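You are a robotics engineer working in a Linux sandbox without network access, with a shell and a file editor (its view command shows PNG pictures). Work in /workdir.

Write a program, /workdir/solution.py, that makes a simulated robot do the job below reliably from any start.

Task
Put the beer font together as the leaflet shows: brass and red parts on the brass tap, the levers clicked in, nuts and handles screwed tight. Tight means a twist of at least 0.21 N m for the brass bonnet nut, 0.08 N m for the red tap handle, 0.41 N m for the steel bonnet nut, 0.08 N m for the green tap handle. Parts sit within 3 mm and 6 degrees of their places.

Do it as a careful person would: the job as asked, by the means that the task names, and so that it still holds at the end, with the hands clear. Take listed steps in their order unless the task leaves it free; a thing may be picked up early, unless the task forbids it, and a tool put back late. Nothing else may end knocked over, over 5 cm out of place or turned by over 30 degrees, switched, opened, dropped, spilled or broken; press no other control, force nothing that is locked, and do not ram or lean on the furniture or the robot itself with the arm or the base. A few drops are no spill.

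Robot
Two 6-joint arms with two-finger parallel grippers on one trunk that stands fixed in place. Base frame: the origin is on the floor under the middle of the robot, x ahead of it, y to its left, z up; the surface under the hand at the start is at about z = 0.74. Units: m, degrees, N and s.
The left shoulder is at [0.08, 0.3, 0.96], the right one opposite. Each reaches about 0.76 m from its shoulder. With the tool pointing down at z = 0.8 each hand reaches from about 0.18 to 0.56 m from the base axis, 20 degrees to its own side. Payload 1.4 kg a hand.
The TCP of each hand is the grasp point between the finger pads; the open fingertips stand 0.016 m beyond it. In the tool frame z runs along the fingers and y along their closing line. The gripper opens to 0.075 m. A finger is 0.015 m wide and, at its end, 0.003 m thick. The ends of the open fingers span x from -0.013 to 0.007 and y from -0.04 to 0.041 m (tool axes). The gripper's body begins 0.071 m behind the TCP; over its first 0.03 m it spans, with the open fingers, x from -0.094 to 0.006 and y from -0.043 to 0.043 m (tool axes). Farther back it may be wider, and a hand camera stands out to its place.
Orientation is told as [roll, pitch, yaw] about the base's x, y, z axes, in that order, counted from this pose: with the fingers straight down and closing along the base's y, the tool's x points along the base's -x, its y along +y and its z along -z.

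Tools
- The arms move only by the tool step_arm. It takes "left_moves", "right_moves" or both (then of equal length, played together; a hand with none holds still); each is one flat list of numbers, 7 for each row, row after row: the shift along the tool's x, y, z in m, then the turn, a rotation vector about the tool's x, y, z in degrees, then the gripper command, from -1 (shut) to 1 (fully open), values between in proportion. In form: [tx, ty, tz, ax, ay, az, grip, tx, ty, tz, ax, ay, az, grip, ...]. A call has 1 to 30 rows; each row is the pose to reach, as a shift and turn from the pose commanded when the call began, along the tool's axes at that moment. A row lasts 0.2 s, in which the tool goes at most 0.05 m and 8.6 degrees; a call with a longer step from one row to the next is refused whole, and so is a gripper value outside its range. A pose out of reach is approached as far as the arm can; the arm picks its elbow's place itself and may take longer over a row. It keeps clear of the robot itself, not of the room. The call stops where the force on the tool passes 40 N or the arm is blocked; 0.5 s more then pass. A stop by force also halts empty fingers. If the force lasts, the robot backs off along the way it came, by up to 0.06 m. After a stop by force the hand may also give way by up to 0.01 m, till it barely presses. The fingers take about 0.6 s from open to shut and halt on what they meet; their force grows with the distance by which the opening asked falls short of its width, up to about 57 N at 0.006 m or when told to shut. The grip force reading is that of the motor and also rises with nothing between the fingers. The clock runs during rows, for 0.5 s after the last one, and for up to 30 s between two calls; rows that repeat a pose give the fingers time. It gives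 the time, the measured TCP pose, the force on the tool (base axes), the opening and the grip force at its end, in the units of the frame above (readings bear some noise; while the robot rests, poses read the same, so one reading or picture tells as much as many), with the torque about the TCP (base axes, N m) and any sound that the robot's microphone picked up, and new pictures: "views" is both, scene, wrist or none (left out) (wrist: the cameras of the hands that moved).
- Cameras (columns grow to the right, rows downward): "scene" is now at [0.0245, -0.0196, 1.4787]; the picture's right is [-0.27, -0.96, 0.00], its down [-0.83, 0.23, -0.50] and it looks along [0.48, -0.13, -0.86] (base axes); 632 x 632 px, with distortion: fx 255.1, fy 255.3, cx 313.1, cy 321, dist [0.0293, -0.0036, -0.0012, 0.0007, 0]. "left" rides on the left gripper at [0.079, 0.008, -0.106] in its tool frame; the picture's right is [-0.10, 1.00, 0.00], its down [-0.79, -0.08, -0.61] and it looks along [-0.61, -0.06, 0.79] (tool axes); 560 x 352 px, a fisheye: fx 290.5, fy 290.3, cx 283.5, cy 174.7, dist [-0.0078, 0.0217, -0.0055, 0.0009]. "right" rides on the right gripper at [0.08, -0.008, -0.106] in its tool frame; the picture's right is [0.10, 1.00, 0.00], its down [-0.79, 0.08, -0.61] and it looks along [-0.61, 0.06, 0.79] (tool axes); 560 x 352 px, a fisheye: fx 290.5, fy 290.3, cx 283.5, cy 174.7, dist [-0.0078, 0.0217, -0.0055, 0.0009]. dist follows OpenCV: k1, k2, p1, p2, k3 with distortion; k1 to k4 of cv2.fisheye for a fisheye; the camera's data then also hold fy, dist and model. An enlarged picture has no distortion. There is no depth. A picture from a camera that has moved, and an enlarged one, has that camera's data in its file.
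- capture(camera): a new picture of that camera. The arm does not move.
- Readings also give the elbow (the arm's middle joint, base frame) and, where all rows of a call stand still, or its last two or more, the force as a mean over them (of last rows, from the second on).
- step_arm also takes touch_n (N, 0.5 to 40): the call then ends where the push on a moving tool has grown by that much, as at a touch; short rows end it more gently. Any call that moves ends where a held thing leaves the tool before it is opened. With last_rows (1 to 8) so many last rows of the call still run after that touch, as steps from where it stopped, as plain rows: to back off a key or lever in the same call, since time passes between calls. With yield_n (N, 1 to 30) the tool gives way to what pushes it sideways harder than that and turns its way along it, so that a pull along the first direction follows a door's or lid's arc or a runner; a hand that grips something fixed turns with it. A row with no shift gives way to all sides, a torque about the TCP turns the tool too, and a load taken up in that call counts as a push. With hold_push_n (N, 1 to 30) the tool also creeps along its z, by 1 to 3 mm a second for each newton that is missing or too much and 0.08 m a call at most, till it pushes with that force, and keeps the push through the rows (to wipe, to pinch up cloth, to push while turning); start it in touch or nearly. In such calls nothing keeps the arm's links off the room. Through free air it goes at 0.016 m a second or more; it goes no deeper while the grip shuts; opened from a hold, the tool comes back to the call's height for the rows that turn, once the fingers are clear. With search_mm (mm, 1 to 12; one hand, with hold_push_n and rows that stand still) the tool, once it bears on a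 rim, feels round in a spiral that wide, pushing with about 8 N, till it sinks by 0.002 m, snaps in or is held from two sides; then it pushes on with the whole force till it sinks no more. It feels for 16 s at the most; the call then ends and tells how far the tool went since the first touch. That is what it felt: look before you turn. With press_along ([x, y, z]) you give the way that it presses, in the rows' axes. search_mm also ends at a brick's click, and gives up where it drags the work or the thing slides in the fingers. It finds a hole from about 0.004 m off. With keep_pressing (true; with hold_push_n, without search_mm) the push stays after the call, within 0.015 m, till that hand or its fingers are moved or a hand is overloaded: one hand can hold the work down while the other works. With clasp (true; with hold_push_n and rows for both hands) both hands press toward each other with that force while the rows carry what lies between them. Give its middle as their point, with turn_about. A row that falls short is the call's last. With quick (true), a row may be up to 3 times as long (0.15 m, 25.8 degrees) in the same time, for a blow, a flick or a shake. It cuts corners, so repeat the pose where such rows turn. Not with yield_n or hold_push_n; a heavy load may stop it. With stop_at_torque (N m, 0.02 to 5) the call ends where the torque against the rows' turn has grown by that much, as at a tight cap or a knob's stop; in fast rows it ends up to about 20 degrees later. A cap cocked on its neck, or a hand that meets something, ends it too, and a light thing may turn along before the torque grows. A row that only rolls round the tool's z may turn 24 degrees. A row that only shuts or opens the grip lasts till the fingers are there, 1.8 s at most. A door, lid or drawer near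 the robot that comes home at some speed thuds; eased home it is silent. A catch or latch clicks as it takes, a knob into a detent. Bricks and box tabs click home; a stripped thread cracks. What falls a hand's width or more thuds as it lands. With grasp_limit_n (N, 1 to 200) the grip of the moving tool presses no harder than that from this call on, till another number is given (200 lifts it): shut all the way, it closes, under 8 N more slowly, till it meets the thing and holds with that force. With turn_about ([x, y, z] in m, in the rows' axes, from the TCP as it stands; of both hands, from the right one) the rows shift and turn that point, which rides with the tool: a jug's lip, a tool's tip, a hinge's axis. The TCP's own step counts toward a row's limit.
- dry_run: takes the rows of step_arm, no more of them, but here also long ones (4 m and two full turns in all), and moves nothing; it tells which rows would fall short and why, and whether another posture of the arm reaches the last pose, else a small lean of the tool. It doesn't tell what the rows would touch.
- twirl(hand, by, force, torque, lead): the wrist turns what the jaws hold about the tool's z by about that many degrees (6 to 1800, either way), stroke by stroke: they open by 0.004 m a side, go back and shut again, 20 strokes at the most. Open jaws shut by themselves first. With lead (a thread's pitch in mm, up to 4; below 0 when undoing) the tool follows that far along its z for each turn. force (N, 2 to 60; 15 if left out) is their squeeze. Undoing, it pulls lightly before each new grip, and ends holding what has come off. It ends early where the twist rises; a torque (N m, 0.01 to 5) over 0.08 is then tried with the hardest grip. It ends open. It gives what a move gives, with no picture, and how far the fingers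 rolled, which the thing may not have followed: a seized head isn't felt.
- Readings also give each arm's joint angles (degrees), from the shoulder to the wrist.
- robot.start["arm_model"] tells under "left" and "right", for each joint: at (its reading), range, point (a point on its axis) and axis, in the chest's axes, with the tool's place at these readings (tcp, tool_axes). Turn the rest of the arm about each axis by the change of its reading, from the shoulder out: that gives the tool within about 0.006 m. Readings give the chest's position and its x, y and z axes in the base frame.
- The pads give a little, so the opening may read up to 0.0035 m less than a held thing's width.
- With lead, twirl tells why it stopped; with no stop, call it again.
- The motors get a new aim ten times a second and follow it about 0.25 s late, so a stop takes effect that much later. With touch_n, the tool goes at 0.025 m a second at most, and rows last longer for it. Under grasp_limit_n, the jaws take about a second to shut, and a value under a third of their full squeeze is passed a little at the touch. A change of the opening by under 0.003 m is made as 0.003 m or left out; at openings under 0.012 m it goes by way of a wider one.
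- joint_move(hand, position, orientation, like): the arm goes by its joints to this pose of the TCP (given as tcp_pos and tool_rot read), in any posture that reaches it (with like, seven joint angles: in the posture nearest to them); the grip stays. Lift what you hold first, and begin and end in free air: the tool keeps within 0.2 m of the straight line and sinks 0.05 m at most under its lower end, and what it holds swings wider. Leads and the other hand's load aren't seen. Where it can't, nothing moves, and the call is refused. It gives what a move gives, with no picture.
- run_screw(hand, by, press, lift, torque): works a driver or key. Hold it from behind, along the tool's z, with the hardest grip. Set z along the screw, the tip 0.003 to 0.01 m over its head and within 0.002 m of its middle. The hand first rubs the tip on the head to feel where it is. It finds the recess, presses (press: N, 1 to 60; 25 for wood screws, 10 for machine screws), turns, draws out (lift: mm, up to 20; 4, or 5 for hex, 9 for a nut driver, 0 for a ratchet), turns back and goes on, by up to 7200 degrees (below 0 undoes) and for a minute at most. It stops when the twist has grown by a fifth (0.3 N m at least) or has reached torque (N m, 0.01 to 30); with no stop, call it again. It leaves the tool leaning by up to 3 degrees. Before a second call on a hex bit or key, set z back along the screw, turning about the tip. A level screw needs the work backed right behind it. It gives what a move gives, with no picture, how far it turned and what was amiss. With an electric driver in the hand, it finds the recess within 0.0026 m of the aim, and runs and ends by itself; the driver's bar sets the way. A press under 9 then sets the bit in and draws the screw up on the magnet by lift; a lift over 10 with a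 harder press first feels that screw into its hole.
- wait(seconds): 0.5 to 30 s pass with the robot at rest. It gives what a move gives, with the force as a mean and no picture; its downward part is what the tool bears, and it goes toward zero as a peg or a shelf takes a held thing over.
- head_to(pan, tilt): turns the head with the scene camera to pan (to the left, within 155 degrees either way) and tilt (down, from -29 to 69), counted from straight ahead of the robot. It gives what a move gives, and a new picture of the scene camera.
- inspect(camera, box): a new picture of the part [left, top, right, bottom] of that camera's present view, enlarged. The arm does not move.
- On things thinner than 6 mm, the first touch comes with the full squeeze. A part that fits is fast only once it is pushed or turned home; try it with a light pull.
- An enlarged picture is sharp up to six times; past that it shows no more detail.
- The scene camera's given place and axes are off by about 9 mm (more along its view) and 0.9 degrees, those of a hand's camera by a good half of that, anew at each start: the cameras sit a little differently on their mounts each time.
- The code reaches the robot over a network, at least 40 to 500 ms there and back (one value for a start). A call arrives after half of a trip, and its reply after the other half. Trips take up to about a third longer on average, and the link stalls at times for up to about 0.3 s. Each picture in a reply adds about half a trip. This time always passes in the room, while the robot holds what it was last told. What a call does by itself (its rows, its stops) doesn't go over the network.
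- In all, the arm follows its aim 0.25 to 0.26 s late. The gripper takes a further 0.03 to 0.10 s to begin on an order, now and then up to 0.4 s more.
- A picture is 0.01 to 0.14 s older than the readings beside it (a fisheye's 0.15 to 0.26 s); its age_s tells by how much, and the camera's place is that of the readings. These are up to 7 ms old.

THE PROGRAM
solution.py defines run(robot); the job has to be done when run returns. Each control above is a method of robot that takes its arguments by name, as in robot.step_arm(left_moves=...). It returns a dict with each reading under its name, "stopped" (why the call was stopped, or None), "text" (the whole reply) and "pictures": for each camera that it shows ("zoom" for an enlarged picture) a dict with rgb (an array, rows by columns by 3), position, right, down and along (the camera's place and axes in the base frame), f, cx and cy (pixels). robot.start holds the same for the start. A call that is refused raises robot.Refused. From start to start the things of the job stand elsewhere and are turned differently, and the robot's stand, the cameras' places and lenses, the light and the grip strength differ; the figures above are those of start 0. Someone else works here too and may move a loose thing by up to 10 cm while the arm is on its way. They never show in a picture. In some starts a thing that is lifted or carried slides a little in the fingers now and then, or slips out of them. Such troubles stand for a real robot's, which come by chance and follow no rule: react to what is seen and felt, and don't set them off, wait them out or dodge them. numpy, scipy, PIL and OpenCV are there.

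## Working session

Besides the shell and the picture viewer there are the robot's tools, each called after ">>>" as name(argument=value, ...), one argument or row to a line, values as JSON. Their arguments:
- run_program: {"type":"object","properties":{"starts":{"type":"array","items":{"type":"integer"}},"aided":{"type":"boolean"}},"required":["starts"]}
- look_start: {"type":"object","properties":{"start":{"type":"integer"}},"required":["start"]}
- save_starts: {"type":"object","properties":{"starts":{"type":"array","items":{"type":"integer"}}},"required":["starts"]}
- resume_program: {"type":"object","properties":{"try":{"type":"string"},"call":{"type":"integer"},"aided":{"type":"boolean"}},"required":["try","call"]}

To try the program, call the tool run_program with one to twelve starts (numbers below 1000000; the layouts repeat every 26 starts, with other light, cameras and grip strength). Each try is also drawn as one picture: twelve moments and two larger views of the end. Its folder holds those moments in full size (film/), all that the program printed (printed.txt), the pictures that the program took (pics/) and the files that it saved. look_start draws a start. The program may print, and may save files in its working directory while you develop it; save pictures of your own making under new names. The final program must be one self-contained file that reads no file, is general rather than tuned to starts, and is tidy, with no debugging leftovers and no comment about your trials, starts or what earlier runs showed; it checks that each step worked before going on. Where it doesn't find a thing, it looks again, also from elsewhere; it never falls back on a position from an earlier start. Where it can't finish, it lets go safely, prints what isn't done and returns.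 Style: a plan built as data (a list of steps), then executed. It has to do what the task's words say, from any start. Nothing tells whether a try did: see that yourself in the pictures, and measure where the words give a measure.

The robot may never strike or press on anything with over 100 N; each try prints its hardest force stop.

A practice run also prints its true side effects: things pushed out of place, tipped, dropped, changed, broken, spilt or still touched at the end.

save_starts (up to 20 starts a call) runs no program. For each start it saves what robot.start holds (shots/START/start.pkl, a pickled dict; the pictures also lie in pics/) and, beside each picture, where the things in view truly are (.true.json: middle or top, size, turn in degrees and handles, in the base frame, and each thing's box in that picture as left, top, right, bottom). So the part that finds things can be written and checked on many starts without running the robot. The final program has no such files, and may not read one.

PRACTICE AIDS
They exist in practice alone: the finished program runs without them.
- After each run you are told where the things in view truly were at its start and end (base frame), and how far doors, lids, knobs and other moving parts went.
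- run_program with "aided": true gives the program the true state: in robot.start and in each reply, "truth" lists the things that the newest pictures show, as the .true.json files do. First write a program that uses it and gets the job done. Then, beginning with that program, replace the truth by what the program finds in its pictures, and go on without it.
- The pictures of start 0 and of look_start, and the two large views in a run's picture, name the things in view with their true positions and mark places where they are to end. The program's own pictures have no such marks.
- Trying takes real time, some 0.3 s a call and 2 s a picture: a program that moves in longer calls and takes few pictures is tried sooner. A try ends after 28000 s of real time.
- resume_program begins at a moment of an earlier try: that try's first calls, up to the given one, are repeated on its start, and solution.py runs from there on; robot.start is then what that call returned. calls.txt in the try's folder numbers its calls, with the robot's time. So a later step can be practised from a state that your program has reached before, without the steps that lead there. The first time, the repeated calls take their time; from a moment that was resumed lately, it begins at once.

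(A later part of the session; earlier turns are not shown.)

View /workdir/pics/all.png

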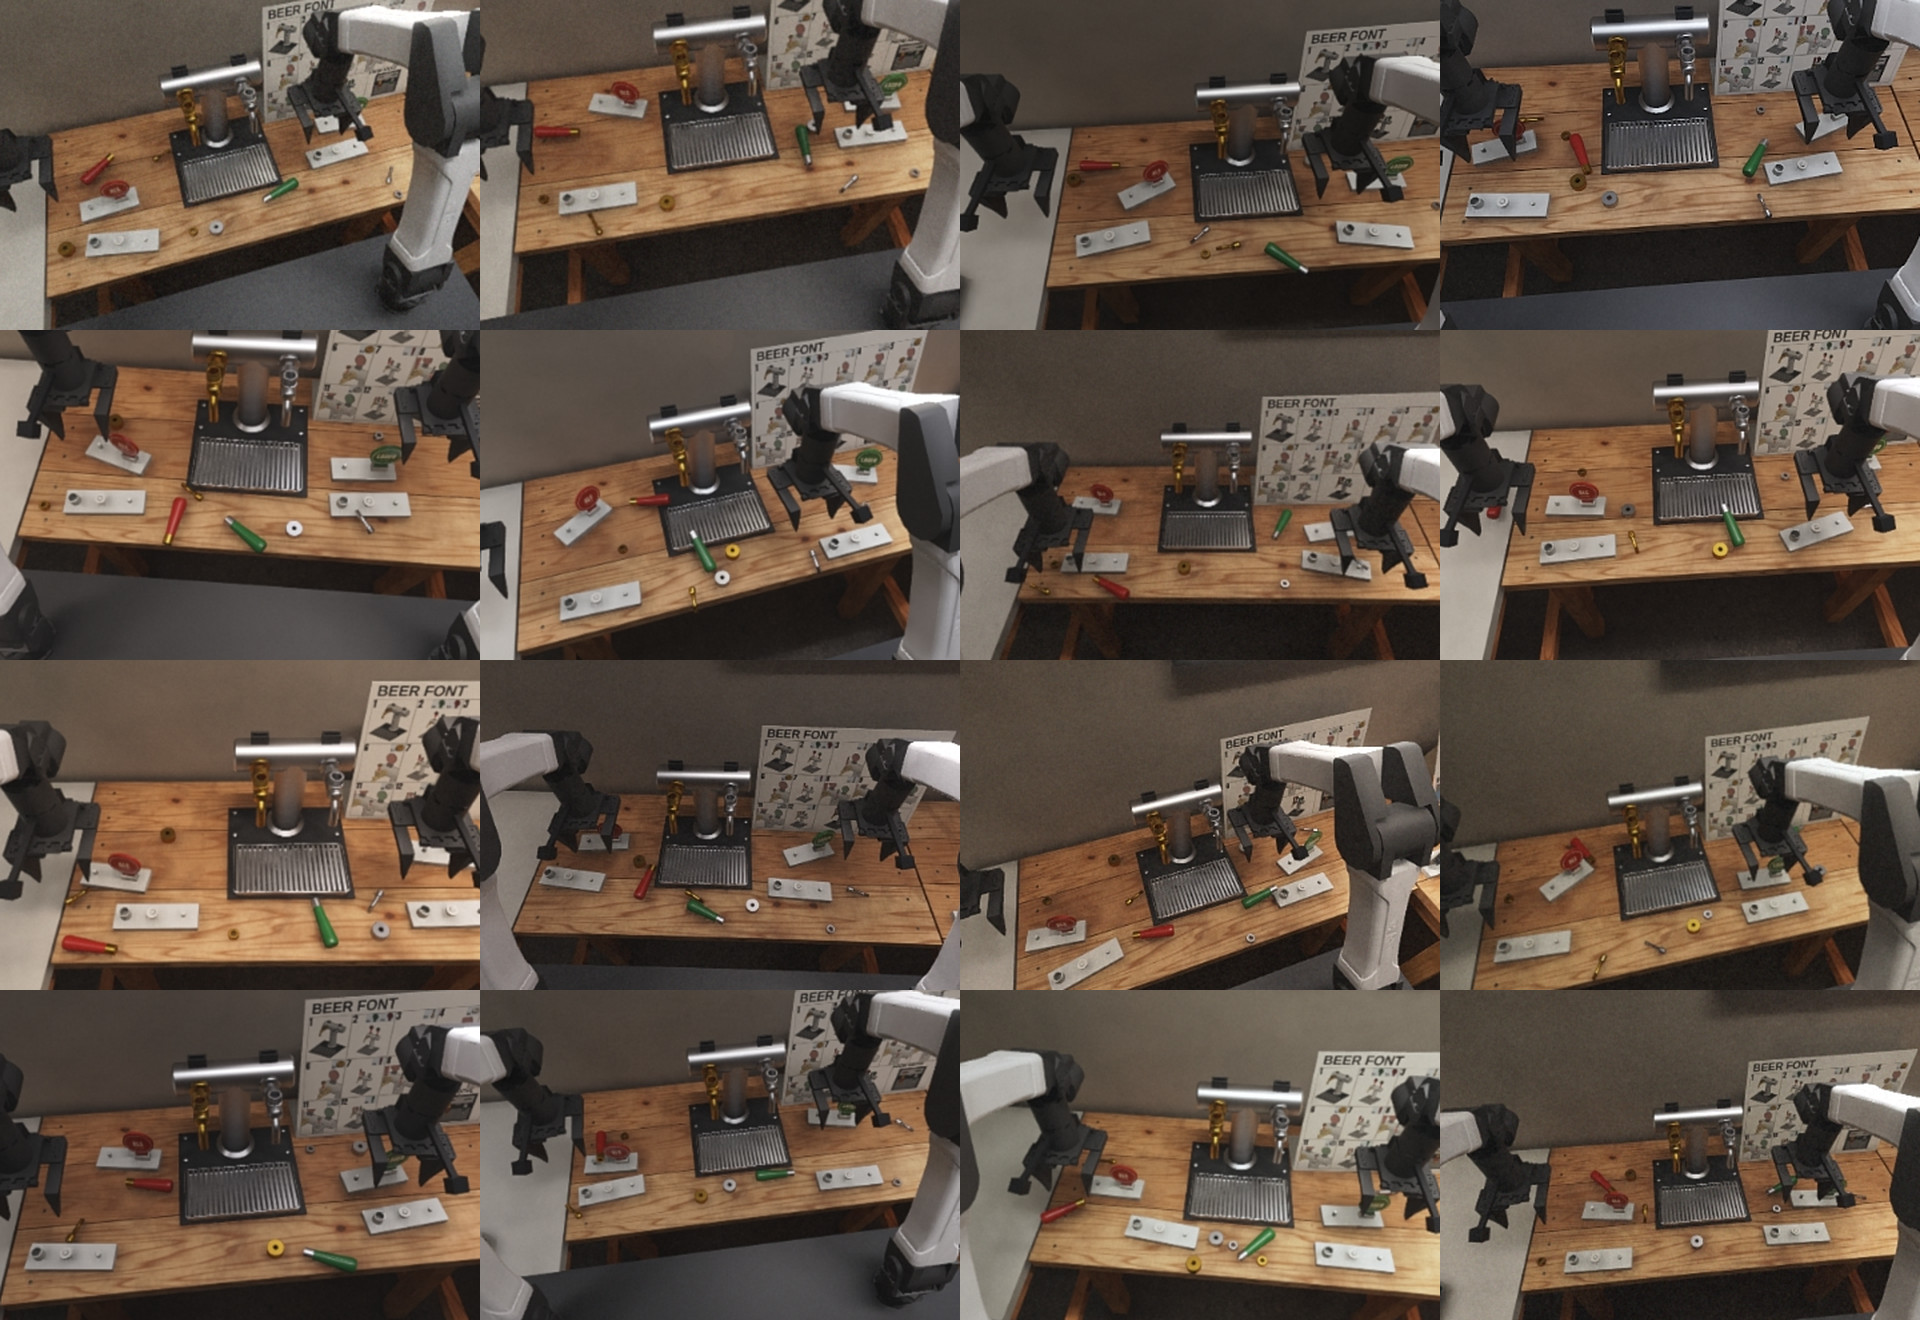

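```bash
cd /workdir; python3 -c "
import json,pickle,glob,collections
import numpy as np
D=collections.defaultdict(list)
for i in range(16):
    seen={}
    for f in glob.glob(f'shots/{i}/pics/*.true.json'):
        for th in json.load(open(f))['things']:
            seen[(th['name'],tuple(th['centre']))]=th
    for th in seen.values(): D[th['name']].append((i,th['centre'],th['yaw'],th['tilt']))
for k,v in sorted(D.items()):
    print(k)
    print('   '+' | '.join(f'{i}: {c[0]:.2f},{c[1]:.2f},{c[2]:.3f} y{y:.0f} t{t}' for i,c,y,t in v))
"
```

```text
brass bonnet nut
   0: 0.35,0.30,0.749 y-43 t0 | 1: 0.36,0.04,0.749 y167 t0 | 2: 0.56,0.27,0.749 y152 t0 | 3: 0.41,0.18,0.749 y121 t0 | 4: 0.53,0.31,0.749 y77 t0 | 5: 0.45,-0.15,0.749 y-88 t0 | 6: 0.48,0.06,0.749 y-93 t0 | 7: 0.40,-0.10,0.749 y16 t0 | 8: 0.58,0.16,0.749 y-115 t0 | 9: 0.45,0.23,0.749 y-172 t0 | 10: 0.59,0.04,0.749 y129 t0 | 11: 0.37,-0.13,0.749 y-44 t0 | 12: 0.36,-0.09,0.749 y90 t0 | 13: 0.32,0.03,0.749 y-153 t0 | 14: 0.32,0.05,0.749 y6 t0 | 15: 0.60,0.10,0.749 y-134 t0
brass collar
   0: 0.31,0.03,0.745 y40 t0 | 1: 0.41,0.29,0.745 y42 t0 | 2: 0.35,-0.03,0.745 y83 t0 | 3: 0.53,0.21,0.745 y-56 t0 | 4: 0.32,0.41,0.745 y-15 t0 | 5: 0.52,0.08,0.745 y-65 t0 | 6: 0.49,0.38,0.745 y172 t0 | 7: 0.64,0.20,0.745 y107 t0 | 8: 0.35,0.02,0.745 y-7 t0 | 9: 0.46,0.47,0.745 y14 t0 | 10: 0.53,0.23,0.745 y-102 t0 | 11: 0.54,0.29,0.745 y116 t0 | 12: 0.55,0.34,0.745 y54 t0 | 13: 0.52,0.21,0.745 y-52 t0 | 14: 0.34,-0.09,0.745 y-74 t0 | 15: 0.37,0.31,0.745 y-102 t0
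brass parts holder
   0: 0.33,0.18,0.757 y-101 t0 | 1: 0.39,0.18,0.757 y-90 t0 | 2: 0.40,0.16,0.757 y-80 t0 | 3: 0.36,0.31,0.757 y-94 t0 | 4: 0.33,0.29,0.757 y-86 t0 | 5: 0.41,0.13,0.757 y-93 t0 | 6: 0.49,0.28,0.757 y-90 t0 | 7: 0.42,0.19,0.757 y-87 t0 | 8: 0.39,0.17,0.757 y-90 t0 | 9: 0.39,0.39,0.757 y-97 t0 | 10: 0.33,0.14,0.757 y-78 t0 | 11: 0.40,0.23,0.757 y-94 t0 | 12: 0.38,0.28,0.757 y-96 t0 | 13: 0.36,0.24,0.757 y-84 t0 | 14: 0.39,0.12,0.757 y-97 t0 | 15: 0.35,0.17,0.757 y-92 t0
brass tap lever
   0: 0.54,0.06,0.746 y10 t94 | 1: 0.34,0.19,0.746 y100 t94 | 2: 0.36,-0.08,0.746 y170 t94 | 3: 0.57,0.29,0.746 y-158 t94 | 4: 0.37,0.12,0.749 y158 t85 | 5: 0.36,-0.05,0.745 y113 t98 | 6: 0.42,0.40,0.746 y142 t94 | 7: 0.43,0.08,0.746 y123 t94 | 8: 0.43,0.32,0.746 y26 t94 | 9: 0.35,0.08,0.746 y156 t94 | 10: 0.46,0.01,0.746 y-135 t94 | 11: 0.33,0.09,0.746 y-137 t94 | 12: 0.43,0.28,0.746 y53 t94 | 13: 0.33,0.33,0.746 y135 t95 | 14: 0.57,0.29,0.746 y10 t94 | 15: 0.47,0.06,0.746 y104 t94
folded teal t-shirt
   5: 0.31,0.55,0.790 y-90 t0 | 5: 0.31,0.55,0.770 y-89 t0
green badge holder
   0: 0.51,-0.42,0.755 y-93 t0 | 1: 0.54,-0.46,0.755 y-96 t0 | 2: 0.50,-0.46,0.755 y-91 t0 | 3: 0.52,-0.36,0.755 y-68 t0 | 4: 0.45,-0.23,0.755 y-87 t0 | 6: 0.59,-0.31,0.755 y-80 t0 | 7: 0.61,-0.45,0.755 y-87 t0 | 8: 0.52,-0.41,0.755 y-98 t0 | 9: 0.48,-0.22,0.755 y-71 t0 | 10: 0.43,-0.45,0.755 y-75 t0 | 11: 0.46,-0.34,0.755 y-92 t0 | 12: 0.49,-0.32,0.755 y-82 t0 | 13: 0.50,-0.35,0.755 y-102 t0 | 14: 0.46,-0.29,0.755 y-87 t0 | 15: 0.47,-0.40,0.755 y-94 t0
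green beer badge
   0: 0.51,-0.45,0.797 y-93 t0 | 1: 0.54,-0.49,0.797 y-96 t0 | 2: 0.50,-0.48,0.797 y-91 t0 | 3: 0.53,-0.39,0.797 y-68 t0 | 4: 0.45,-0.26,0.797 y-87 t0 | 5: 0.57,-0.53,0.797 y-111 t0 | 6: 0.59,-0.34,0.797 y-80 t0 | 7: 0.61,-0.48,0.797 y-87 t0 | 8: 0.52,-0.44,0.797 y-98 t0 | 9: 0.49,-0.24,0.797 y-71 t0 | 10: 0.44,-0.47,0.797 y-75 t0 | 11: 0.46,-0.37,0.797 y-92 t0 | 12: 0.50,-0.34,0.797 y-82 t0 | 13: 0.50,-0.38,0.797 y-102 t0 | 14: 0.46,-0.32,0.797 y-87 t0 | 15: 0.47,-0.43,0.797 y-94 t0
green tap handle
   0: 0.35,-0.20,0.752 y-176 t87 | 1: 0.45,-0.27,0.752 y99 t87 | 2: 0.32,-0.20,0.751 y145 t86 | 3: 0.44,-0.19,0.752 y56 t87 | 4: 0.29,0.01,0.752 y143 t87 | 5: 0.46,-0.09,0.765 y120 t107 | 6: 0.60,-0.18,0.752 y-134 t87 | 7: 0.45,-0.14,0.764 y-36 t105 | 8: 0.37,-0.14,0.752 y105 t87 | 9: 0.31,0.05,0.752 y-79 t87 | 10: 0.36,-0.29,0.760 y148 t99 | 11: 0.59,-0.47,0.752 y0 t87 | 12: 0.33,-0.19,0.752 y150 t87 | 13: 0.35,-0.16,0.752 y-137 t87 | 14: 0.38,-0.08,0.752 y-150 t87 | 15: 0.52,-0.32,0.752 y35 t87
leaflet
   1: 0.67,-0.43,0.888 y-90 t0
red badge holder
   0: 0.43,0.20,0.755 y-86 t0 | 2: 0.52,0.09,0.755 y-64 t0 | 3: 0.50,0.34,0.755 y-75 t0 | 4: 0.44,0.28,0.755 y-108 t0 | 6: 0.67,0.32,0.755 y-97 t0 | 7: 0.53,0.21,0.755 y-95 t0 | 8: 0.47,0.25,0.755 y-99 t0 | 9: 0.50,0.34,0.755 y-86 t0 | 10: 0.42,0.20,0.755 y-97 t0 | 11: 0.56,0.16,0.755 y-57 t0 | 12: 0.59,0.19,0.755 y-99 t0 | 13: 0.44,0.24,0.755 y-93 t0 | 14: 0.49,0.25,0.755 y-92 t0 | 15: 0.49,0.16,0.755 y-98 t0
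red beer badge
   0: 0.43,0.17,0.797 y-86 t0 | 1: 0.61,0.10,0.797 y-109 t0 | 2: 0.53,0.07,0.797 y-64 t0 | 3: 0.51,0.31,0.797 y-75 t0 | 4: 0.43,0.25,0.797 y-108 t0 | 5: 0.63,0.13,0.797 y-55 t0 | 6: 0.67,0.29,0.797 y-97 t0 | 7: 0.53,0.18,0.797 y-95 t0 | 8: 0.47,0.23,0.797 y-99 t0 | 9: 0.50,0.31,0.797 y-86 t0 | 10: 0.42,0.17,0.797 y-97 t0 | 11: 0.58,0.13,0.797 y-57 t0 | 12: 0.58,0.16,0.797 y-99 t0 | 13: 0.44,0.21,0.797 y-93 t0 | 14: 0.49,0.22,0.797 y-92 t0 | 15: 0.48,0.13,0.797 y-98 t0
red tap handle
   0: 0.54,0.22,0.752 y13 t87 | 1: 0.57,0.27,0.752 y-168 t87 | 2: 0.59,0.21,0.752 y-174 t87 | 3: 0.47,0.18,0.752 y-68 t87 | 4: 0.30,0.14,0.752 y86 t87 | 5: 0.63,-0.00,0.756 y21 t82 | 6: 0.43,0.23,0.752 y151 t87 | 7: 0.56,0.39,0.752 y87 t87 | 8: 0.33,0.28,0.752 y168 t87 | 9: 0.39,0.21,0.752 y75 t88 | 10: 0.35,-0.01,0.752 y169 t87 | 11: 0.65,0.11,0.752 y-72 t87 | 12: 0.52,0.14,0.752 y0 t87 | 13: 0.49,0.27,0.762 y48 t102 | 14: 0.42,0.35,0.752 y-136 t87 | 15: 0.58,0.17,0.752 y-54 t87
steel bonnet nut
   0: 0.30,-0.03,0.749 y-13 t0 | 1: 0.49,-0.31,0.749 y99 t0 | 2: 0.57,-0.31,0.749 y-27 t0 | 3: 0.36,0.12,0.749 y-164 t0 | 4: 0.30,-0.09,0.749 y-1 t0 | 5: 0.39,-0.11,0.749 y-136 t0 | 6: 0.56,-0.44,0.749 y-179 t0 | 7: 0.51,0.09,0.749 y108 t0 | 8: 0.35,-0.25,0.749 y1 t0 | 9: 0.33,-0.06,0.749 y172 t0 | 10: 0.51,-0.31,0.749 y78 t0 | 11: 0.45,-0.49,0.749 y88 t0 | 12: 0.57,-0.30,0.749 y-59 t0 | 13: 0.34,-0.05,0.749 y0 t0 | 14: 0.38,0.01,0.749 y60 t0 | 15: 0.38,-0.07,0.749 y-102 t0
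steel collar
   0: 0.27,-0.47,0.745 y-36 t0 | 1: 0.34,-0.49,0.745 y50 t0 | 2: 0.42,-0.57,0.745 y-14 t0 | 3: 0.56,-0.23,0.745 y109 t0 | 4: 0.53,-0.27,0.745 y-128 t0 | 5: 0.48,-0.50,0.745 y-80 t0 | 6: 0.44,-0.17,0.745 y-134 t0 | 7: 0.59,-0.28,0.745 y131 t0 | 8: 0.53,-0.51,0.745 y-93 t0 | 9: 0.28,-0.24,0.745 y58 t0 | 10: 0.27,-0.22,0.745 y-49 t0 | 11: 0.40,-0.17,0.745 y138 t0 | 12: 0.58,-0.20,0.745 y-147 t0 | 13: 0.30,-0.46,0.745 y-180 t0 | 14: 0.37,-0.03,0.745 y-102 t0 | 15: 0.45,-0.29,0.745 y-97 t0
steel parts holder
   0: 0.42,-0.37,0.757 y-87 t0 | 1: 0.45,-0.43,0.757 y-92 t0 | 2: 0.36,-0.40,0.757 y-100 t0 | 3: 0.41,-0.29,0.757 y-83 t0 | 4: 0.36,-0.24,0.757 y-86 t0 | 5: 0.40,-0.43,0.757 y-89 t0 | 6: 0.48,-0.30,0.757 y-102 t0 | 7: 0.43,-0.32,0.757 y-74 t0 | 8: 0.39,-0.39,0.757 y-89 t0 | 9: 0.38,-0.18,0.757 y-93 t0 | 10: 0.34,-0.40,0.757 y-88 t0 | 11: 0.38,-0.33,0.757 y-89 t0 | 12: 0.40,-0.35,0.757 y-84 t0 | 13: 0.32,-0.34,0.757 y-91 t0 | 14: 0.36,-0.28,0.757 y-91 t0 | 15: 0.38,-0.31,0.757 y-92 t0
steel tap lever
   0: 0.33,-0.47,0.746 y-112 t94 | 1: 0.34,-0.34,0.746 y-163 t94 | 2: 0.39,-0.03,0.746 y-158 t94 | 3: 0.33,-0.19,0.746 y-61 t94 | 4: 0.33,-0.22,0.755 y149 t70 | 5: 0.38,-0.32,0.746 y178 t95 | 6: 0.49,-0.35,0.762 y-135 t94 | 7: 0.49,-0.46,0.746 y19 t94 | 8: 0.42,-0.25,0.746 y-143 t94 | 9: 0.38,-0.33,0.746 y177 t94 | 10: 0.52,-0.52,0.746 y-14 t94 | 11: 0.34,-0.03,0.746 y125 t94 | 12: 0.57,-0.44,0.746 y166 t94 | 13: 0.46,-0.54,0.746 y-61 t94 | 14: 0.54,-0.38,0.746 y168 t94 | 15: 0.47,-0.51,0.746 y176 t94
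white bearing ring
   0: 0.33,0.18,0.767 y79 t0 | 0: 0.42,-0.37,0.767 y93 t0 | 1: 0.39,0.18,0.767 y90 t0 | 1: 0.45,-0.42,0.767 y88 t0 | 2: 0.40,0.17,0.767 y100 t0 | 2: 0.36,-0.40,0.767 y80 t0 | 3: 0.37,0.32,0.767 y86 t0 | 3: 0.41,-0.28,0.767 y97 t0 | 4: 0.33,0.29,0.767 y94 t0 | 4: 0.36,-0.23,0.767 y94 t0 | 5: 0.41,0.14,0.767 y87 t0 | 5: 0.40,-0.42,0.767 y91 t0 | 6: 0.49,0.28,0.767 y90 t0 | 6: 0.49,-0.29,0.767 y78 t0 | 7: 0.42,0.20,0.767 y93 t0 | 7: 0.43,-0.31,0.767 y106 t0 | 8: 0.39,0.17,0.767 y90 t0 | 8: 0.39,-0.38,0.767 y91 t0 | 9: 0.39,0.40,0.767 y83 t0 | 9: 0.38,-0.18,0.767 y87 t0 | 10: 0.33,0.15,0.767 y102 t0 | 10: 0.34,-0.40,0.767 y92 t0 | 11: 0.40,0.23,0.767 y86 t0 | 11: 0.38,-0.33,0.767 y91 t0 | 12: 0.38,0.28,0.767 y84 t0 | 12: 0.40,-0.34,0.767 y96 t0 | 13: 0.36,0.24,0.767 y96 t0 | 13: 0.32,-0.34,0.767 y89 t0 | 14: 0.39,0.13,0.767 y83 t0 | 14: 0.36,-0.28,0.767 y89 t0 | 15: 0.36,0.18,0.767 y88 t0 | 15: 0.38,-0.31,0.767 y88 t0
```

```bash
cd /workdir; cat > kin.py <<'EOF'
import numpy as np, pickle
from scipy.spatial.transform import Rotation as Rot
R0=np.array([[-1,0,0],[0,1,0],[0,0,-1.]])
def rot_from_rpy(rpy): return Rot.from_euler('xyz',rpy,degrees=True).as_matrix()@R0
def rpy_from_rot(R): return Rot.from_matrix(R@R0.T).as_euler('xyz',degrees=True)
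J=[0,1,3,4,5,6]
class Arm:
    def __init__(s,start,side):
        m=start['arm_model'][side]
        s.at=np.array(m['at'])[J]; s.rng=np.array(m['range'])[J]
        c=np.array(start['chest position'])
        s.pt=np.array(m['point'])[J]+c; s.ax=np.array(m['axis'])[J]
        s.ax/=np.linalg.norm(s.ax,axis=1)[:,None]
        s.tcp=np.array(m['tcp'])+c; s.R=np.array(m['tool_axes']).T
    def fk(s,q,full=False):
        R=np.eye(3);t=np.zeros(3);P=[];A=[]
        for i in range(6):
            P.append(R@s.pt[i]+t);A.append(R@s.ax[i])
            Ri=Rot.from_rotvec(s.ax[i]*np.radians(q[i]-s.at[i])).as_matrix()
            t=R@(s.pt[i]-Ri@s.pt[i])+t; R=R@Ri
        if full: return R@s.tcp+t,R@s.R,np.array(P),np.array(A)
        return R@s.tcp+t,R@s.R
    def ik(s,p,R,q0=None,it=60):
        q=np.array(s.at if q0 is None else q0,float)
        for k in range(it):
            pp,RR,P,A=s.fk(q,True)
            e=np.r_[p-pp,0.2*Rot.from_matrix(R@RR.T).as_rotvec()]
            if np.linalg.norm(e)<1e-5: break
            Jm=np.r_[np.cross(A,pp-P).T,0.2*A.T]
            d=np.degrees(Jm.T@np.linalg.solve(Jm@Jm.T+1e-5*np.eye(6),e))
            d*=min(1,20/np.abs(d).max())
            q=np.clip(q+d,s.rng[:,0],s.rng[:,1])
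        return q,np.linalg.norm(e)
if __name__=='__main__':
    st=pickle.load(open('shots/0/start.pkl','rb'))
    a=Arm(st,'left')
    print(a.fk(np.array([-52.5, 19.4, 77.5, 83.0, 90.3, -2.2])))
    print(rot_from_rpy([0.3,0,50.3]))
    for z in (0.76,0.9,0.95,1.0,1.05,1.1,1.15):
      for pitch in (0,-20,-45,-90):
        out=[]
        for r in np.arange(0.1,0.9,0.02):
            q,e=a.ik(np.array([0.06+r,0.3,z]),rot_from_rpy([0,pitch,0]))
            if e<1e-3: out.append(r)
        print(z,pitch,np.round([min(out),max(out)],2) if out else None)
EOF
python3 kin.py
```

```text
(array([0.2496321 , 0.55108848, 0.99872322]), array([[-0.6388447 , -0.76934155, -0.00303563],
       [-0.76935866,  0.63885198,  0.00461708],
       [-0.00163501,  0.00536615, -1.00000989]]))
[[-0.63876782 -0.76938901 -0.00402855]
 [-0.76939956  0.63875906  0.00334457]
 [ 0.          0.00523596 -0.99998629]]
0.76 0 [0.1  0.48]
0.76 -20 [0.14 0.56]
0.76 -45 [0.26 0.66]
0.76 -90 [0.58 0.74]
0.9 0 [0.1  0.44]
0.9 -20 [0.1  0.54]
0.9 -45 [0.12 0.64]
0.9 -90 [0.48 0.76]
0.95 0 [0.1 0.4]
0.95 -20 [0.1  0.52]
0.95 -45 [0.1  0.62]
0.95 -90 [0.34 0.76]
1.0 0 [0.1  0.34]
1.0 -20 [0.1  0.48]
1.0 -45 [0.1 0.6]
1.0 -90 [0.24 0.76]
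1.05 0 None
1.05 -20 [0.1  0.44]
1.05 -45 [0.1  0.58]
1.05 -90 [0.22 0.74]
1.1 0 None
1.1 -20 [0.2  0.36]
1.1 -45 [0.1  0.54]
1.1 -90 [0.18 0.74]
1.15 0 None
1.15 -20 None
1.15 -45 [0.12 0.48]
1.15 -90 [0.12 0.72]
```

```bash
cd /workdir; cat > solution.py <<'EOF'
import numpy as np, pickle
from PIL import Image
log=[]
def keep(r,tag):
    d={k:v for k,v in r.items() if k!='pictures'}
    d['pictures']={c:{a:b for a,b in p.items() if a!='rgb'} for c,p in r.get('pictures',{}).items()}
    d['tag']=tag; log.append(d); return r
def run(robot):
    def jm(h,p,o):
        try:
            r=keep(robot.joint_move(hand=h,position=p,orientation=o),'jm')
            print(h,p,o,r[h+'_tcp_pos'],r[h+'_tool_rot'],r[h+'_joint angles'],r['stopped'])
        except robot.Refused as e: print('refused',p,o,e)
    def cap(h): return keep(robot.capture(camera=h),'cap')
    def ins(h,b): return keep(robot.inspect(camera=h,box=b),'ins')
    jm('right',[0.44,-0.38,0.98],[0,-50,0])
    r=cap('right'); print(r['text'])
    for b in ([60,0,280,140],[280,0,500,140],[60,100,280,240],[280,100,500,240]):
        r=ins('right',b)
    print(r['text'])
    jm('right',[0.25,-0.55,1.0],[0,0,-50])
    jm('left',[0.25,0.55,1.0],[0,0,50])
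    keep(robot.head_to(pan=0,tilt=60),'head')
    for b in ([215,290,320,395],[380,290,485,395],[290,240,395,345],[290,320,395,425]):
        ins('scene',b)
    jm('left',[0.36,0.1,1.0],[0,-30,-30])
    cap('left')
    ins('left',[140,40,420,216])
    jm('left',[0.42,0.12,0.92],[0,-60,-70])
    cap('left')
    ins('left',[140,40,420,216])
    pickle.dump(log,open('log.pkl','wb'))
EOF
```

```text
(no output)
```

>>> run_program(
  starts=[0],
  aided=true,
)

```text
start 0: the program ran to its end; ended at 11 s after 19 calls; force stops 0; side effects: none; picture: runs/005_start0/film.png
truly, at the start (base frame, m): white bearing ring middle [0.328, 0.184, 0.767], turned 79.0 degrees; brass collar middle [0.313, 0.025, 0.745], turned 40.0 degrees; red beer badge middle [0.432, 0.171, 0.797], turned -86.0 degrees; white bearing ring middle [0.42, -0.368, 0.767], turned 93.0 degrees; steel collar middle [0.272, -0.469, 0.745], turned -36.0 degrees; green beer badge middle [0.509, -0.449, 0.797], turned -93.0 degrees; brass tap lever middle [0.538, 0.062, 0.746], turned 10.0 degrees; brass bonnet nut middle [0.346, 0.3, 0.749], turned -43.0 degrees; red tap handle middle [0.535, 0.22, 0.752], turned 13.0 degrees; steel tap lever middle [0.326, -0.475, 0.746], turned -112.0 degrees; steel bonnet nut middle [0.305, -0.027, 0.749], turned -13.0 degrees; green tap handle middle [0.355, -0.199, 0.752], turned -176.0 degrees; steel parts holder middle [0.42, -0.373, 0.757], turned -87.0 degrees; red badge holder middle [0.43, 0.2, 0.755], turned -86.0 degrees; brass parts holder middle [0.327, 0.179, 0.757], turned -101.0 degrees; green badge holder middle [0.511, -0.419, 0.755], turned -93.0 degrees
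truly, at the end (base frame, m): white bearing ring middle [0.328, 0.184, 0.767], turned 79.0 degrees; brass collar middle [0.313, 0.025, 0.745], turned 40.0 degrees; red beer badge middle [0.432, 0.171, 0.797], turned -86.0 degrees; white bearing ring middle [0.42, -0.368, 0.767], turned 93.0 degrees; steel collar middle [0.272, -0.469, 0.745], turned -36.0 degrees; green beer badge middle [0.509, -0.449, 0.797], turned -93.0 degrees; brass tap lever middle [0.538, 0.062, 0.746], turned 10.0 degrees; brass bonnet nut middle [0.346, 0.3, 0.749], turned -43.0 degrees; red tap handle middle [0.535, 0.22, 0.752], turned 13.0 degrees; steel tap lever middle [0.326, -0.475, 0.746], turned -112.0 degrees; steel bonnet nut middle [0.305, -0.027, 0.749], turned -13.0 degrees; green tap handle middle [0.355, -0.199, 0.752], turned -176.0 degrees; red badge holder middle [0.43, 0.2, 0.755], turned -86.0 degrees; brass parts holder middle [0.327, 0.179, 0.757], turned -101.0 degrees; brush strip middle [0.294, -0.712, 0.826], turned -90.0 degrees; brush strip middle [0.294, -0.764, 0.826], turned -90.0 degrees
right [0.44, -0.38, 0.98] [0, -50, 0] [0.4402, -0.3804, 0.9791] [0.0, -49.9, -0.2] [-15.9, -6.4, 0.0, 122.5, 15.2, 78.0, -10.3] None
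taken
2.01 times; it has an f, cx and cy of its own
right [0.25, -0.55, 1.0] [0, 0, -50] [0.2506, -0.5494, 1.0002] [0.3, -0.3, -49.8] [-52.4, 19.1, 0.0, 77.5, 83.1, 89.7, -2.6] None
left [0.25, 0.55, 1.0] [0, 0, 50] [0.2503, 0.551, 0.9982] [0.4, 0.0, 50.2] [-52.3, 19.6, 0.0, 77.4, 83.1, 90.4, -2.1] None
left [0.36, 0.1, 1.0] [0, -30, -30] [0.3592, 0.1, 0.9993] [0.1, -29.7, -30.4] [34.3, 1.5, 0.0, 100.9, 47.9, 92.1, 3.4] None
left [0.42, 0.12, 0.92] [0, -60, -70] [0.4199, 0.1198, 0.9206] [-0.6, -59.9, -69.3] [11.6, 7.9, 0.0, 125.5, 4.5, 42.5, -38.8] None
```

```bash
cd /workdir; ls runs/005_start0 runs/005_start0/pics; python3 -c "
from PIL import Image
d='runs/005_start0/pics/'
ims=[Image.open(d+f'00{i}_zoom.png').rotate(180) for i in (3,4,5,6)]
print(ims[0].size)
w,h=ims[0].size
W=Image.new('RGB',(2*w,2*h))
for k,i in enumerate((3,2,1,0)): W.paste(ims[i],((k%2)*w,(k//2)*h))
W.save('pics/a.png')
"
```

```text
runs/005_start0:
calls.txt
film
film.png
log.pkl
pics
printed.txt
solution.py

runs/005_start0/pics:
000_left.json
000_left.png
000_right.json
000_right.png
000_scene.json
000_scene.png
002_right.json
002_right.png
003_zoom.json
003_zoom.png
004_zoom.json
004_zoom.png
005_zoom.json
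005_zoom.png
006_zoom.json
006_zoom.png
009_scene.json
009_scene.png
010_zoom.json
010_zoom.png
011_zoom.json
011_zoom.png
012_zoom.json
012_zoom.png
013_zoom.json
013_zoom.png
015_left.json
015_left.png
016_zoom.json
016_zoom.png
018_left.json
018_left.png
019_zoom.json
019_zoom.png
(560, 560)
```

View /workdir/pics/a.png

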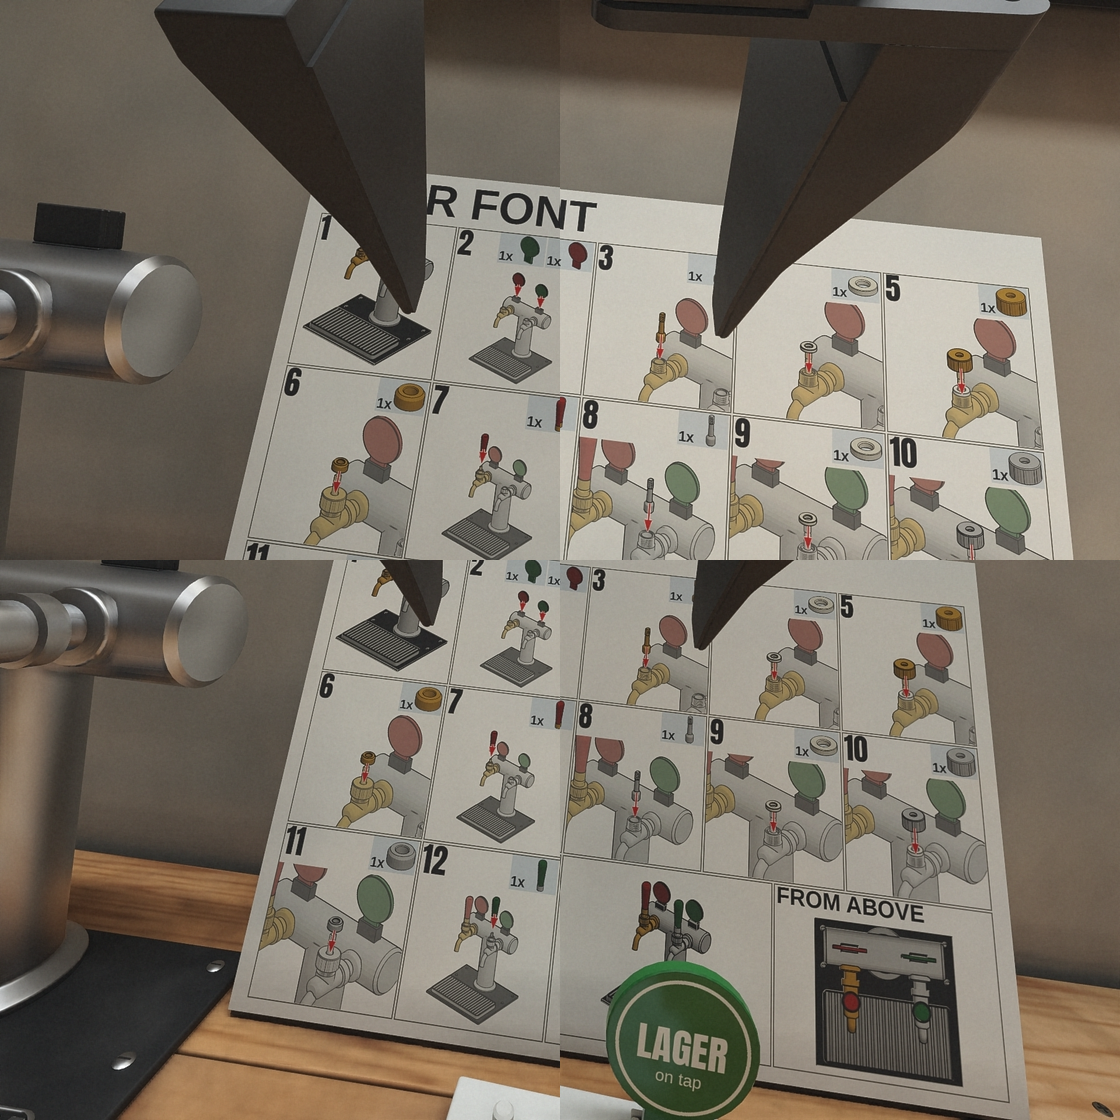

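```bash
cd /workdir; python3 -c "
from PIL import Image
d='runs/005_start0/pics/'
ims=[Image.open(d+f'0{i}_zoom.png') for i in (10,11,12,13)]
w,h=ims[0].size
W=Image.new('RGB',(2*w,2*h))
for k in range(4): W.paste(ims[k],((k%2)*w,(k//2)*h))
W.save('pics/a.png')
ims=[Image.open(d+f).rotate(180) for f in ('015_left.png','016_zoom.png','018_left.png','019_zoom.png')]
w,h=560,560
W=Image.new('RGB',(2*w,2*h))
for k in range(4): W.paste(ims[k],((k%2)*w,(k//2)*h))
W.save('pics/b.png')
"
```

```text
(no output)
```

View /workdir/pics/a.png

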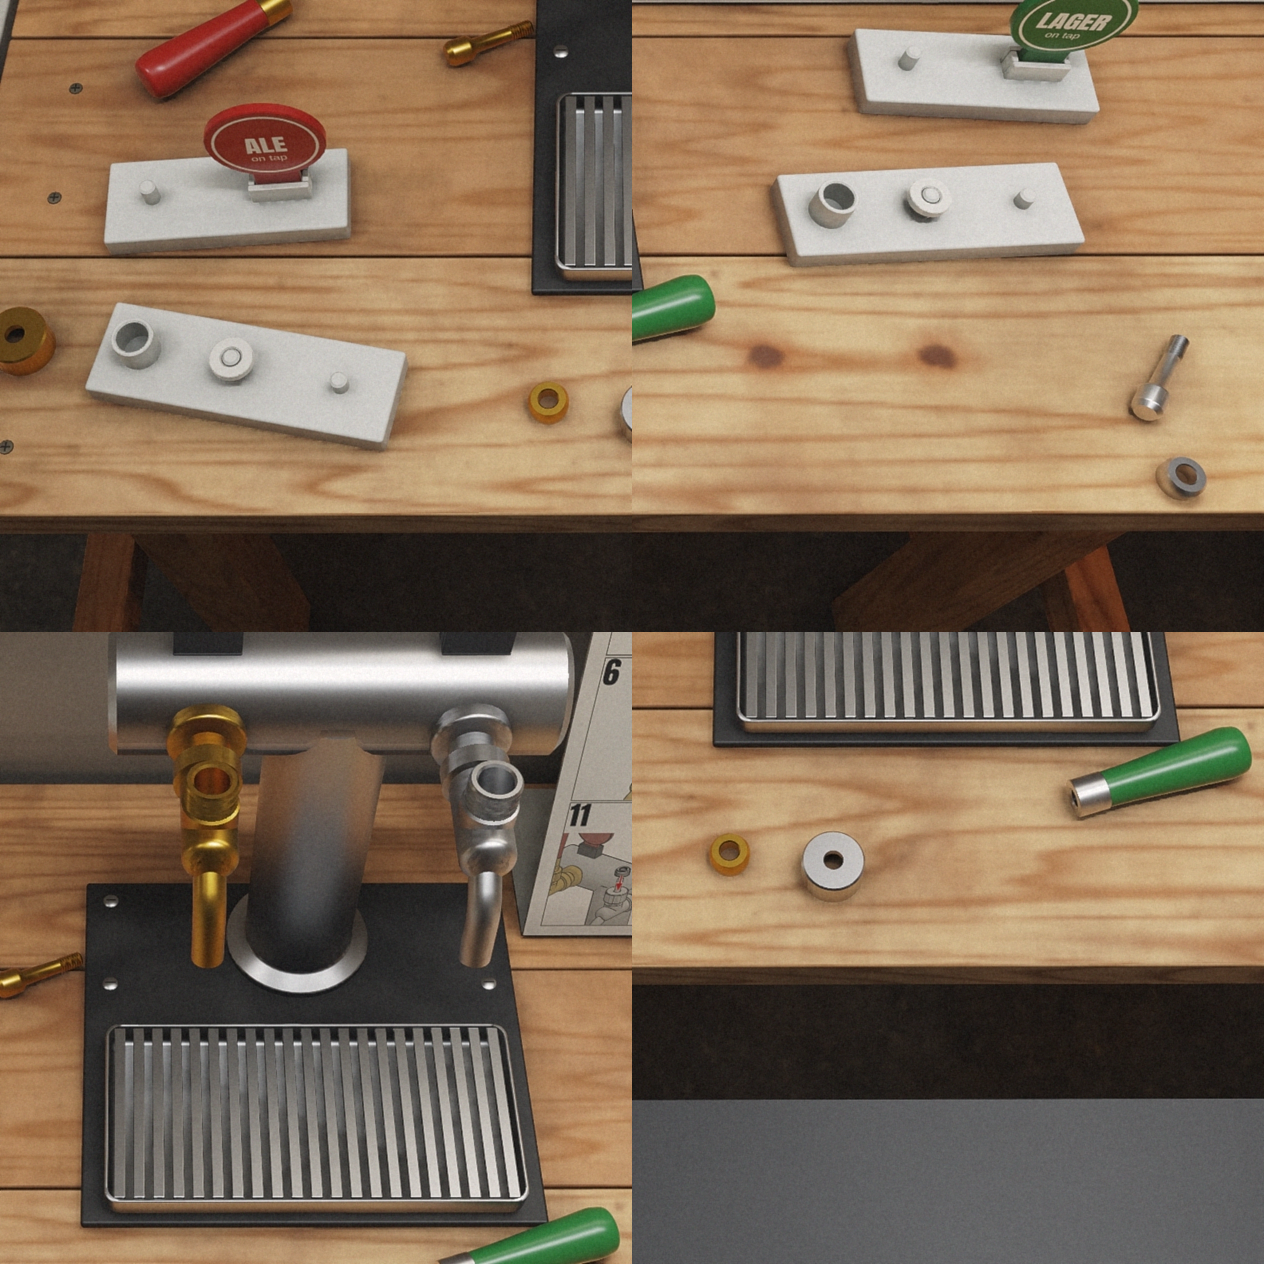

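View /workdir/pics/b.png

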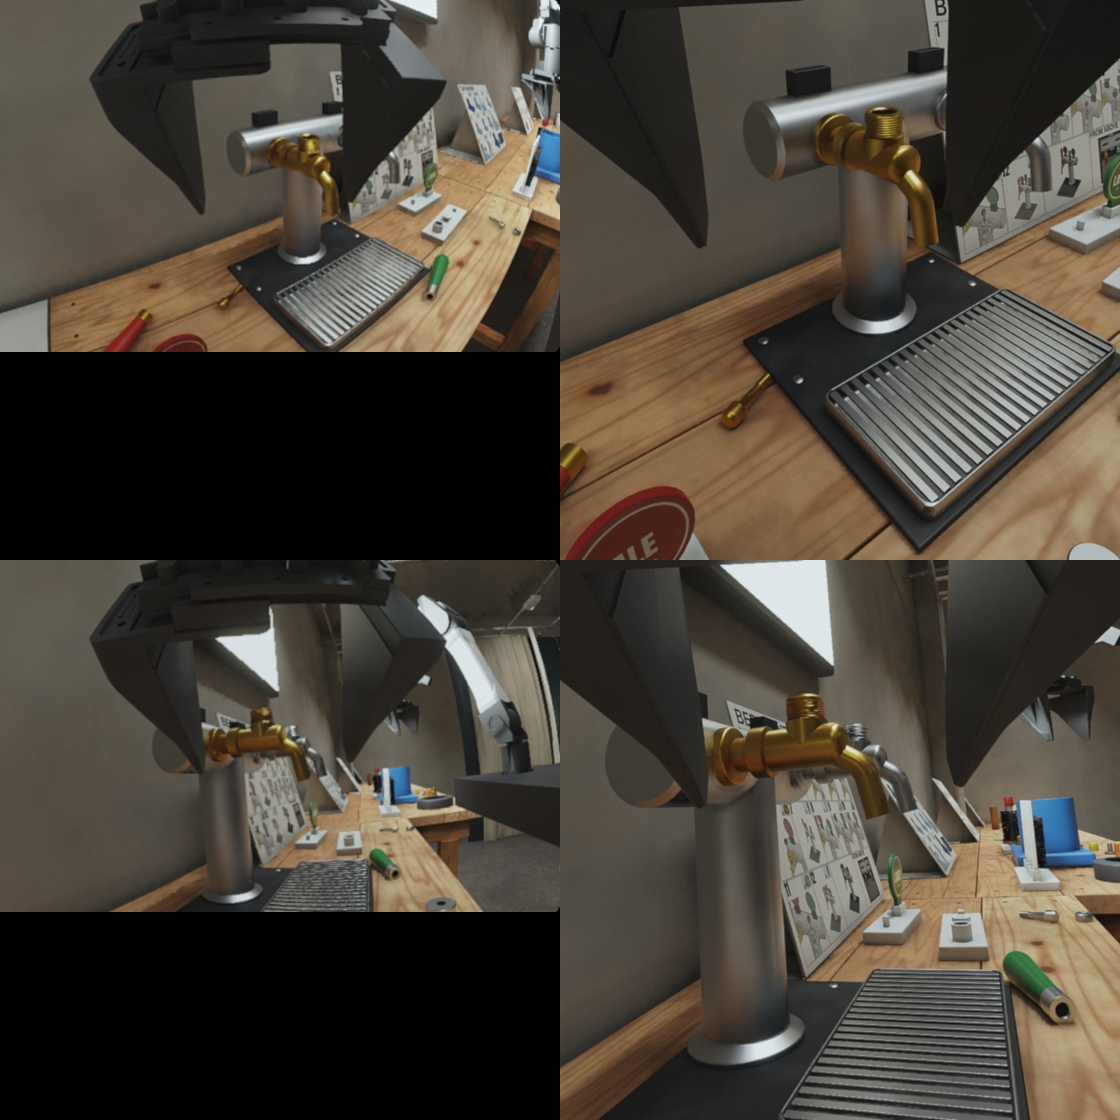

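```bash
cd /workdir; cat > geo.py <<'EOF'
import numpy as np, json, cv2
from PIL import Image
def load(path):
    c=json.load(open(path.replace('.png','.json')))
    c={k:(np.array(v) if isinstance(v,list) else v) for k,v in c.items()}
    c['rgb']=np.array(Image.open(path).convert('RGB'))
    return c
def axes(c): return np.array([c['right'],c['down'],c['along']]).T
def ray(c,uv):
    uv=np.atleast_2d(np.array(uv,float))
    K=np.array([[c['f'],0,c['cx']],[0,c.get('fy',c['f']),c['cy']],[0,0,1]])
    if c.get('model')=='fisheye': n=cv2.fisheye.undistortPoints(uv[:,None],K,np.array(c['dist']))[:,0]
    elif c.get('model')=='radial': n=cv2.undistortPoints(uv[:,None],K,np.array(c['dist']))[:,0]
    else: n=(uv-[c['cx'],c['cy']])/c['f']
    d=np.c_[n,np.ones(len(n))]@axes(c).T
    return d/np.linalg.norm(d,axis=1)[:,None]
def proj(c,P):
    P=(np.atleast_2d(P)-c['position'])@axes(c)
    K=np.array([[c['f'],0,c['cx']],[0,c.get('fy',c['f']),c['cy']],[0,0,1]])
    if c.get('model')=='fisheye': return cv2.fisheye.distortPoints((P[:,:2]/P[:,2:])[:,None],K,np.array(c['dist']))[:,0]
    if c.get('model')=='radial': return cv2.projectPoints(P,np.zeros(3),np.zeros(3),K,np.array(c['dist']))[0][:,0]
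    return P[:,:2]/P[:,2:]*c['f']+[c['cx'],c['cy']]
def onz(c,uv,z):
    d=ray(c,uv); return c['position']+d*((z-c['position'][2])/d[:,2])[:,None]
def tri(obs):
    A=np.zeros((3,3));b=np.zeros(3)
    for c,uv in obs:
        d=ray(c,uv)[0];M=np.eye(3)-np.outer(d,d);A+=M;b+=M@c['position']
    p=np.linalg.solve(A,b)
    return p,[np.linalg.norm(np.cross(p-c['position'],ray(c,uv)[0])) for c,uv in obs]
EOF
python3 -c "
from geo import *
np.set_printoptions(precision=4,suppress=True)
d='runs/005_start0/pics/'
s=load(d+'012_zoom.png');a=load(d+'016_zoom.png');b=load(d+'019_zoom.png')
f=lambda x,y:(559-x,559-y)
print(tri([(s,(212,145)),(a,f(884-560,110)),(b,f(806-560,696-560))]))
print(tri([(s,(495,143)),(b,f(856-560,725-560))]))
print(onz(s,[(88,251),(82,588),(548,588)],0.746))
print(tri([(s,(111,270)),(a,f(764-560,341))]))
print(tri([(s,(111,352)),(a,f(798-560,379))]))
s0=load(d+'010_zoom.png');print(onz(s0,[(231,356)],0.773),onz(s0,[(549,398)],0.75))
s0=load(d+'011_zoom.png');print(onz(s0,[(931-632,196)],0.773),onz(s0,[(1185-632,474)],0.75))
"
```

```text
(array([ 0.4851, -0.0311,  0.975 ]), [np.float64(0.0038055233862160313), np.float64(0.0030292236661987547), np.float64(0.004828042076262261)])
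(array([ 0.4847, -0.155 ,  0.9754]), [np.float64(0.004809567317563066), np.float64(0.0048095673175631935)])
[[ 0.616   0.0307  0.746 ]
 [ 0.3895  0.0302  0.746 ]
 [ 0.3894 -0.2167  0.746 ]]
(array([0.6107, 0.017 , 0.7344]), [np.float64(0.00011802914214366235), np.float64(0.00011802914214353811)])
(array([0.5502, 0.0164, 0.7338]), [np.float64(7.9852378832592e-05), np.float64(7.98523788326041e-05)])
[[0.3384 0.1787 0.773 ]] [[0.3254 0.0207 0.75  ]]
[[ 0.4299 -0.3674  0.773 ]] [[ 0.2852 -0.4688  0.75  ]]
```

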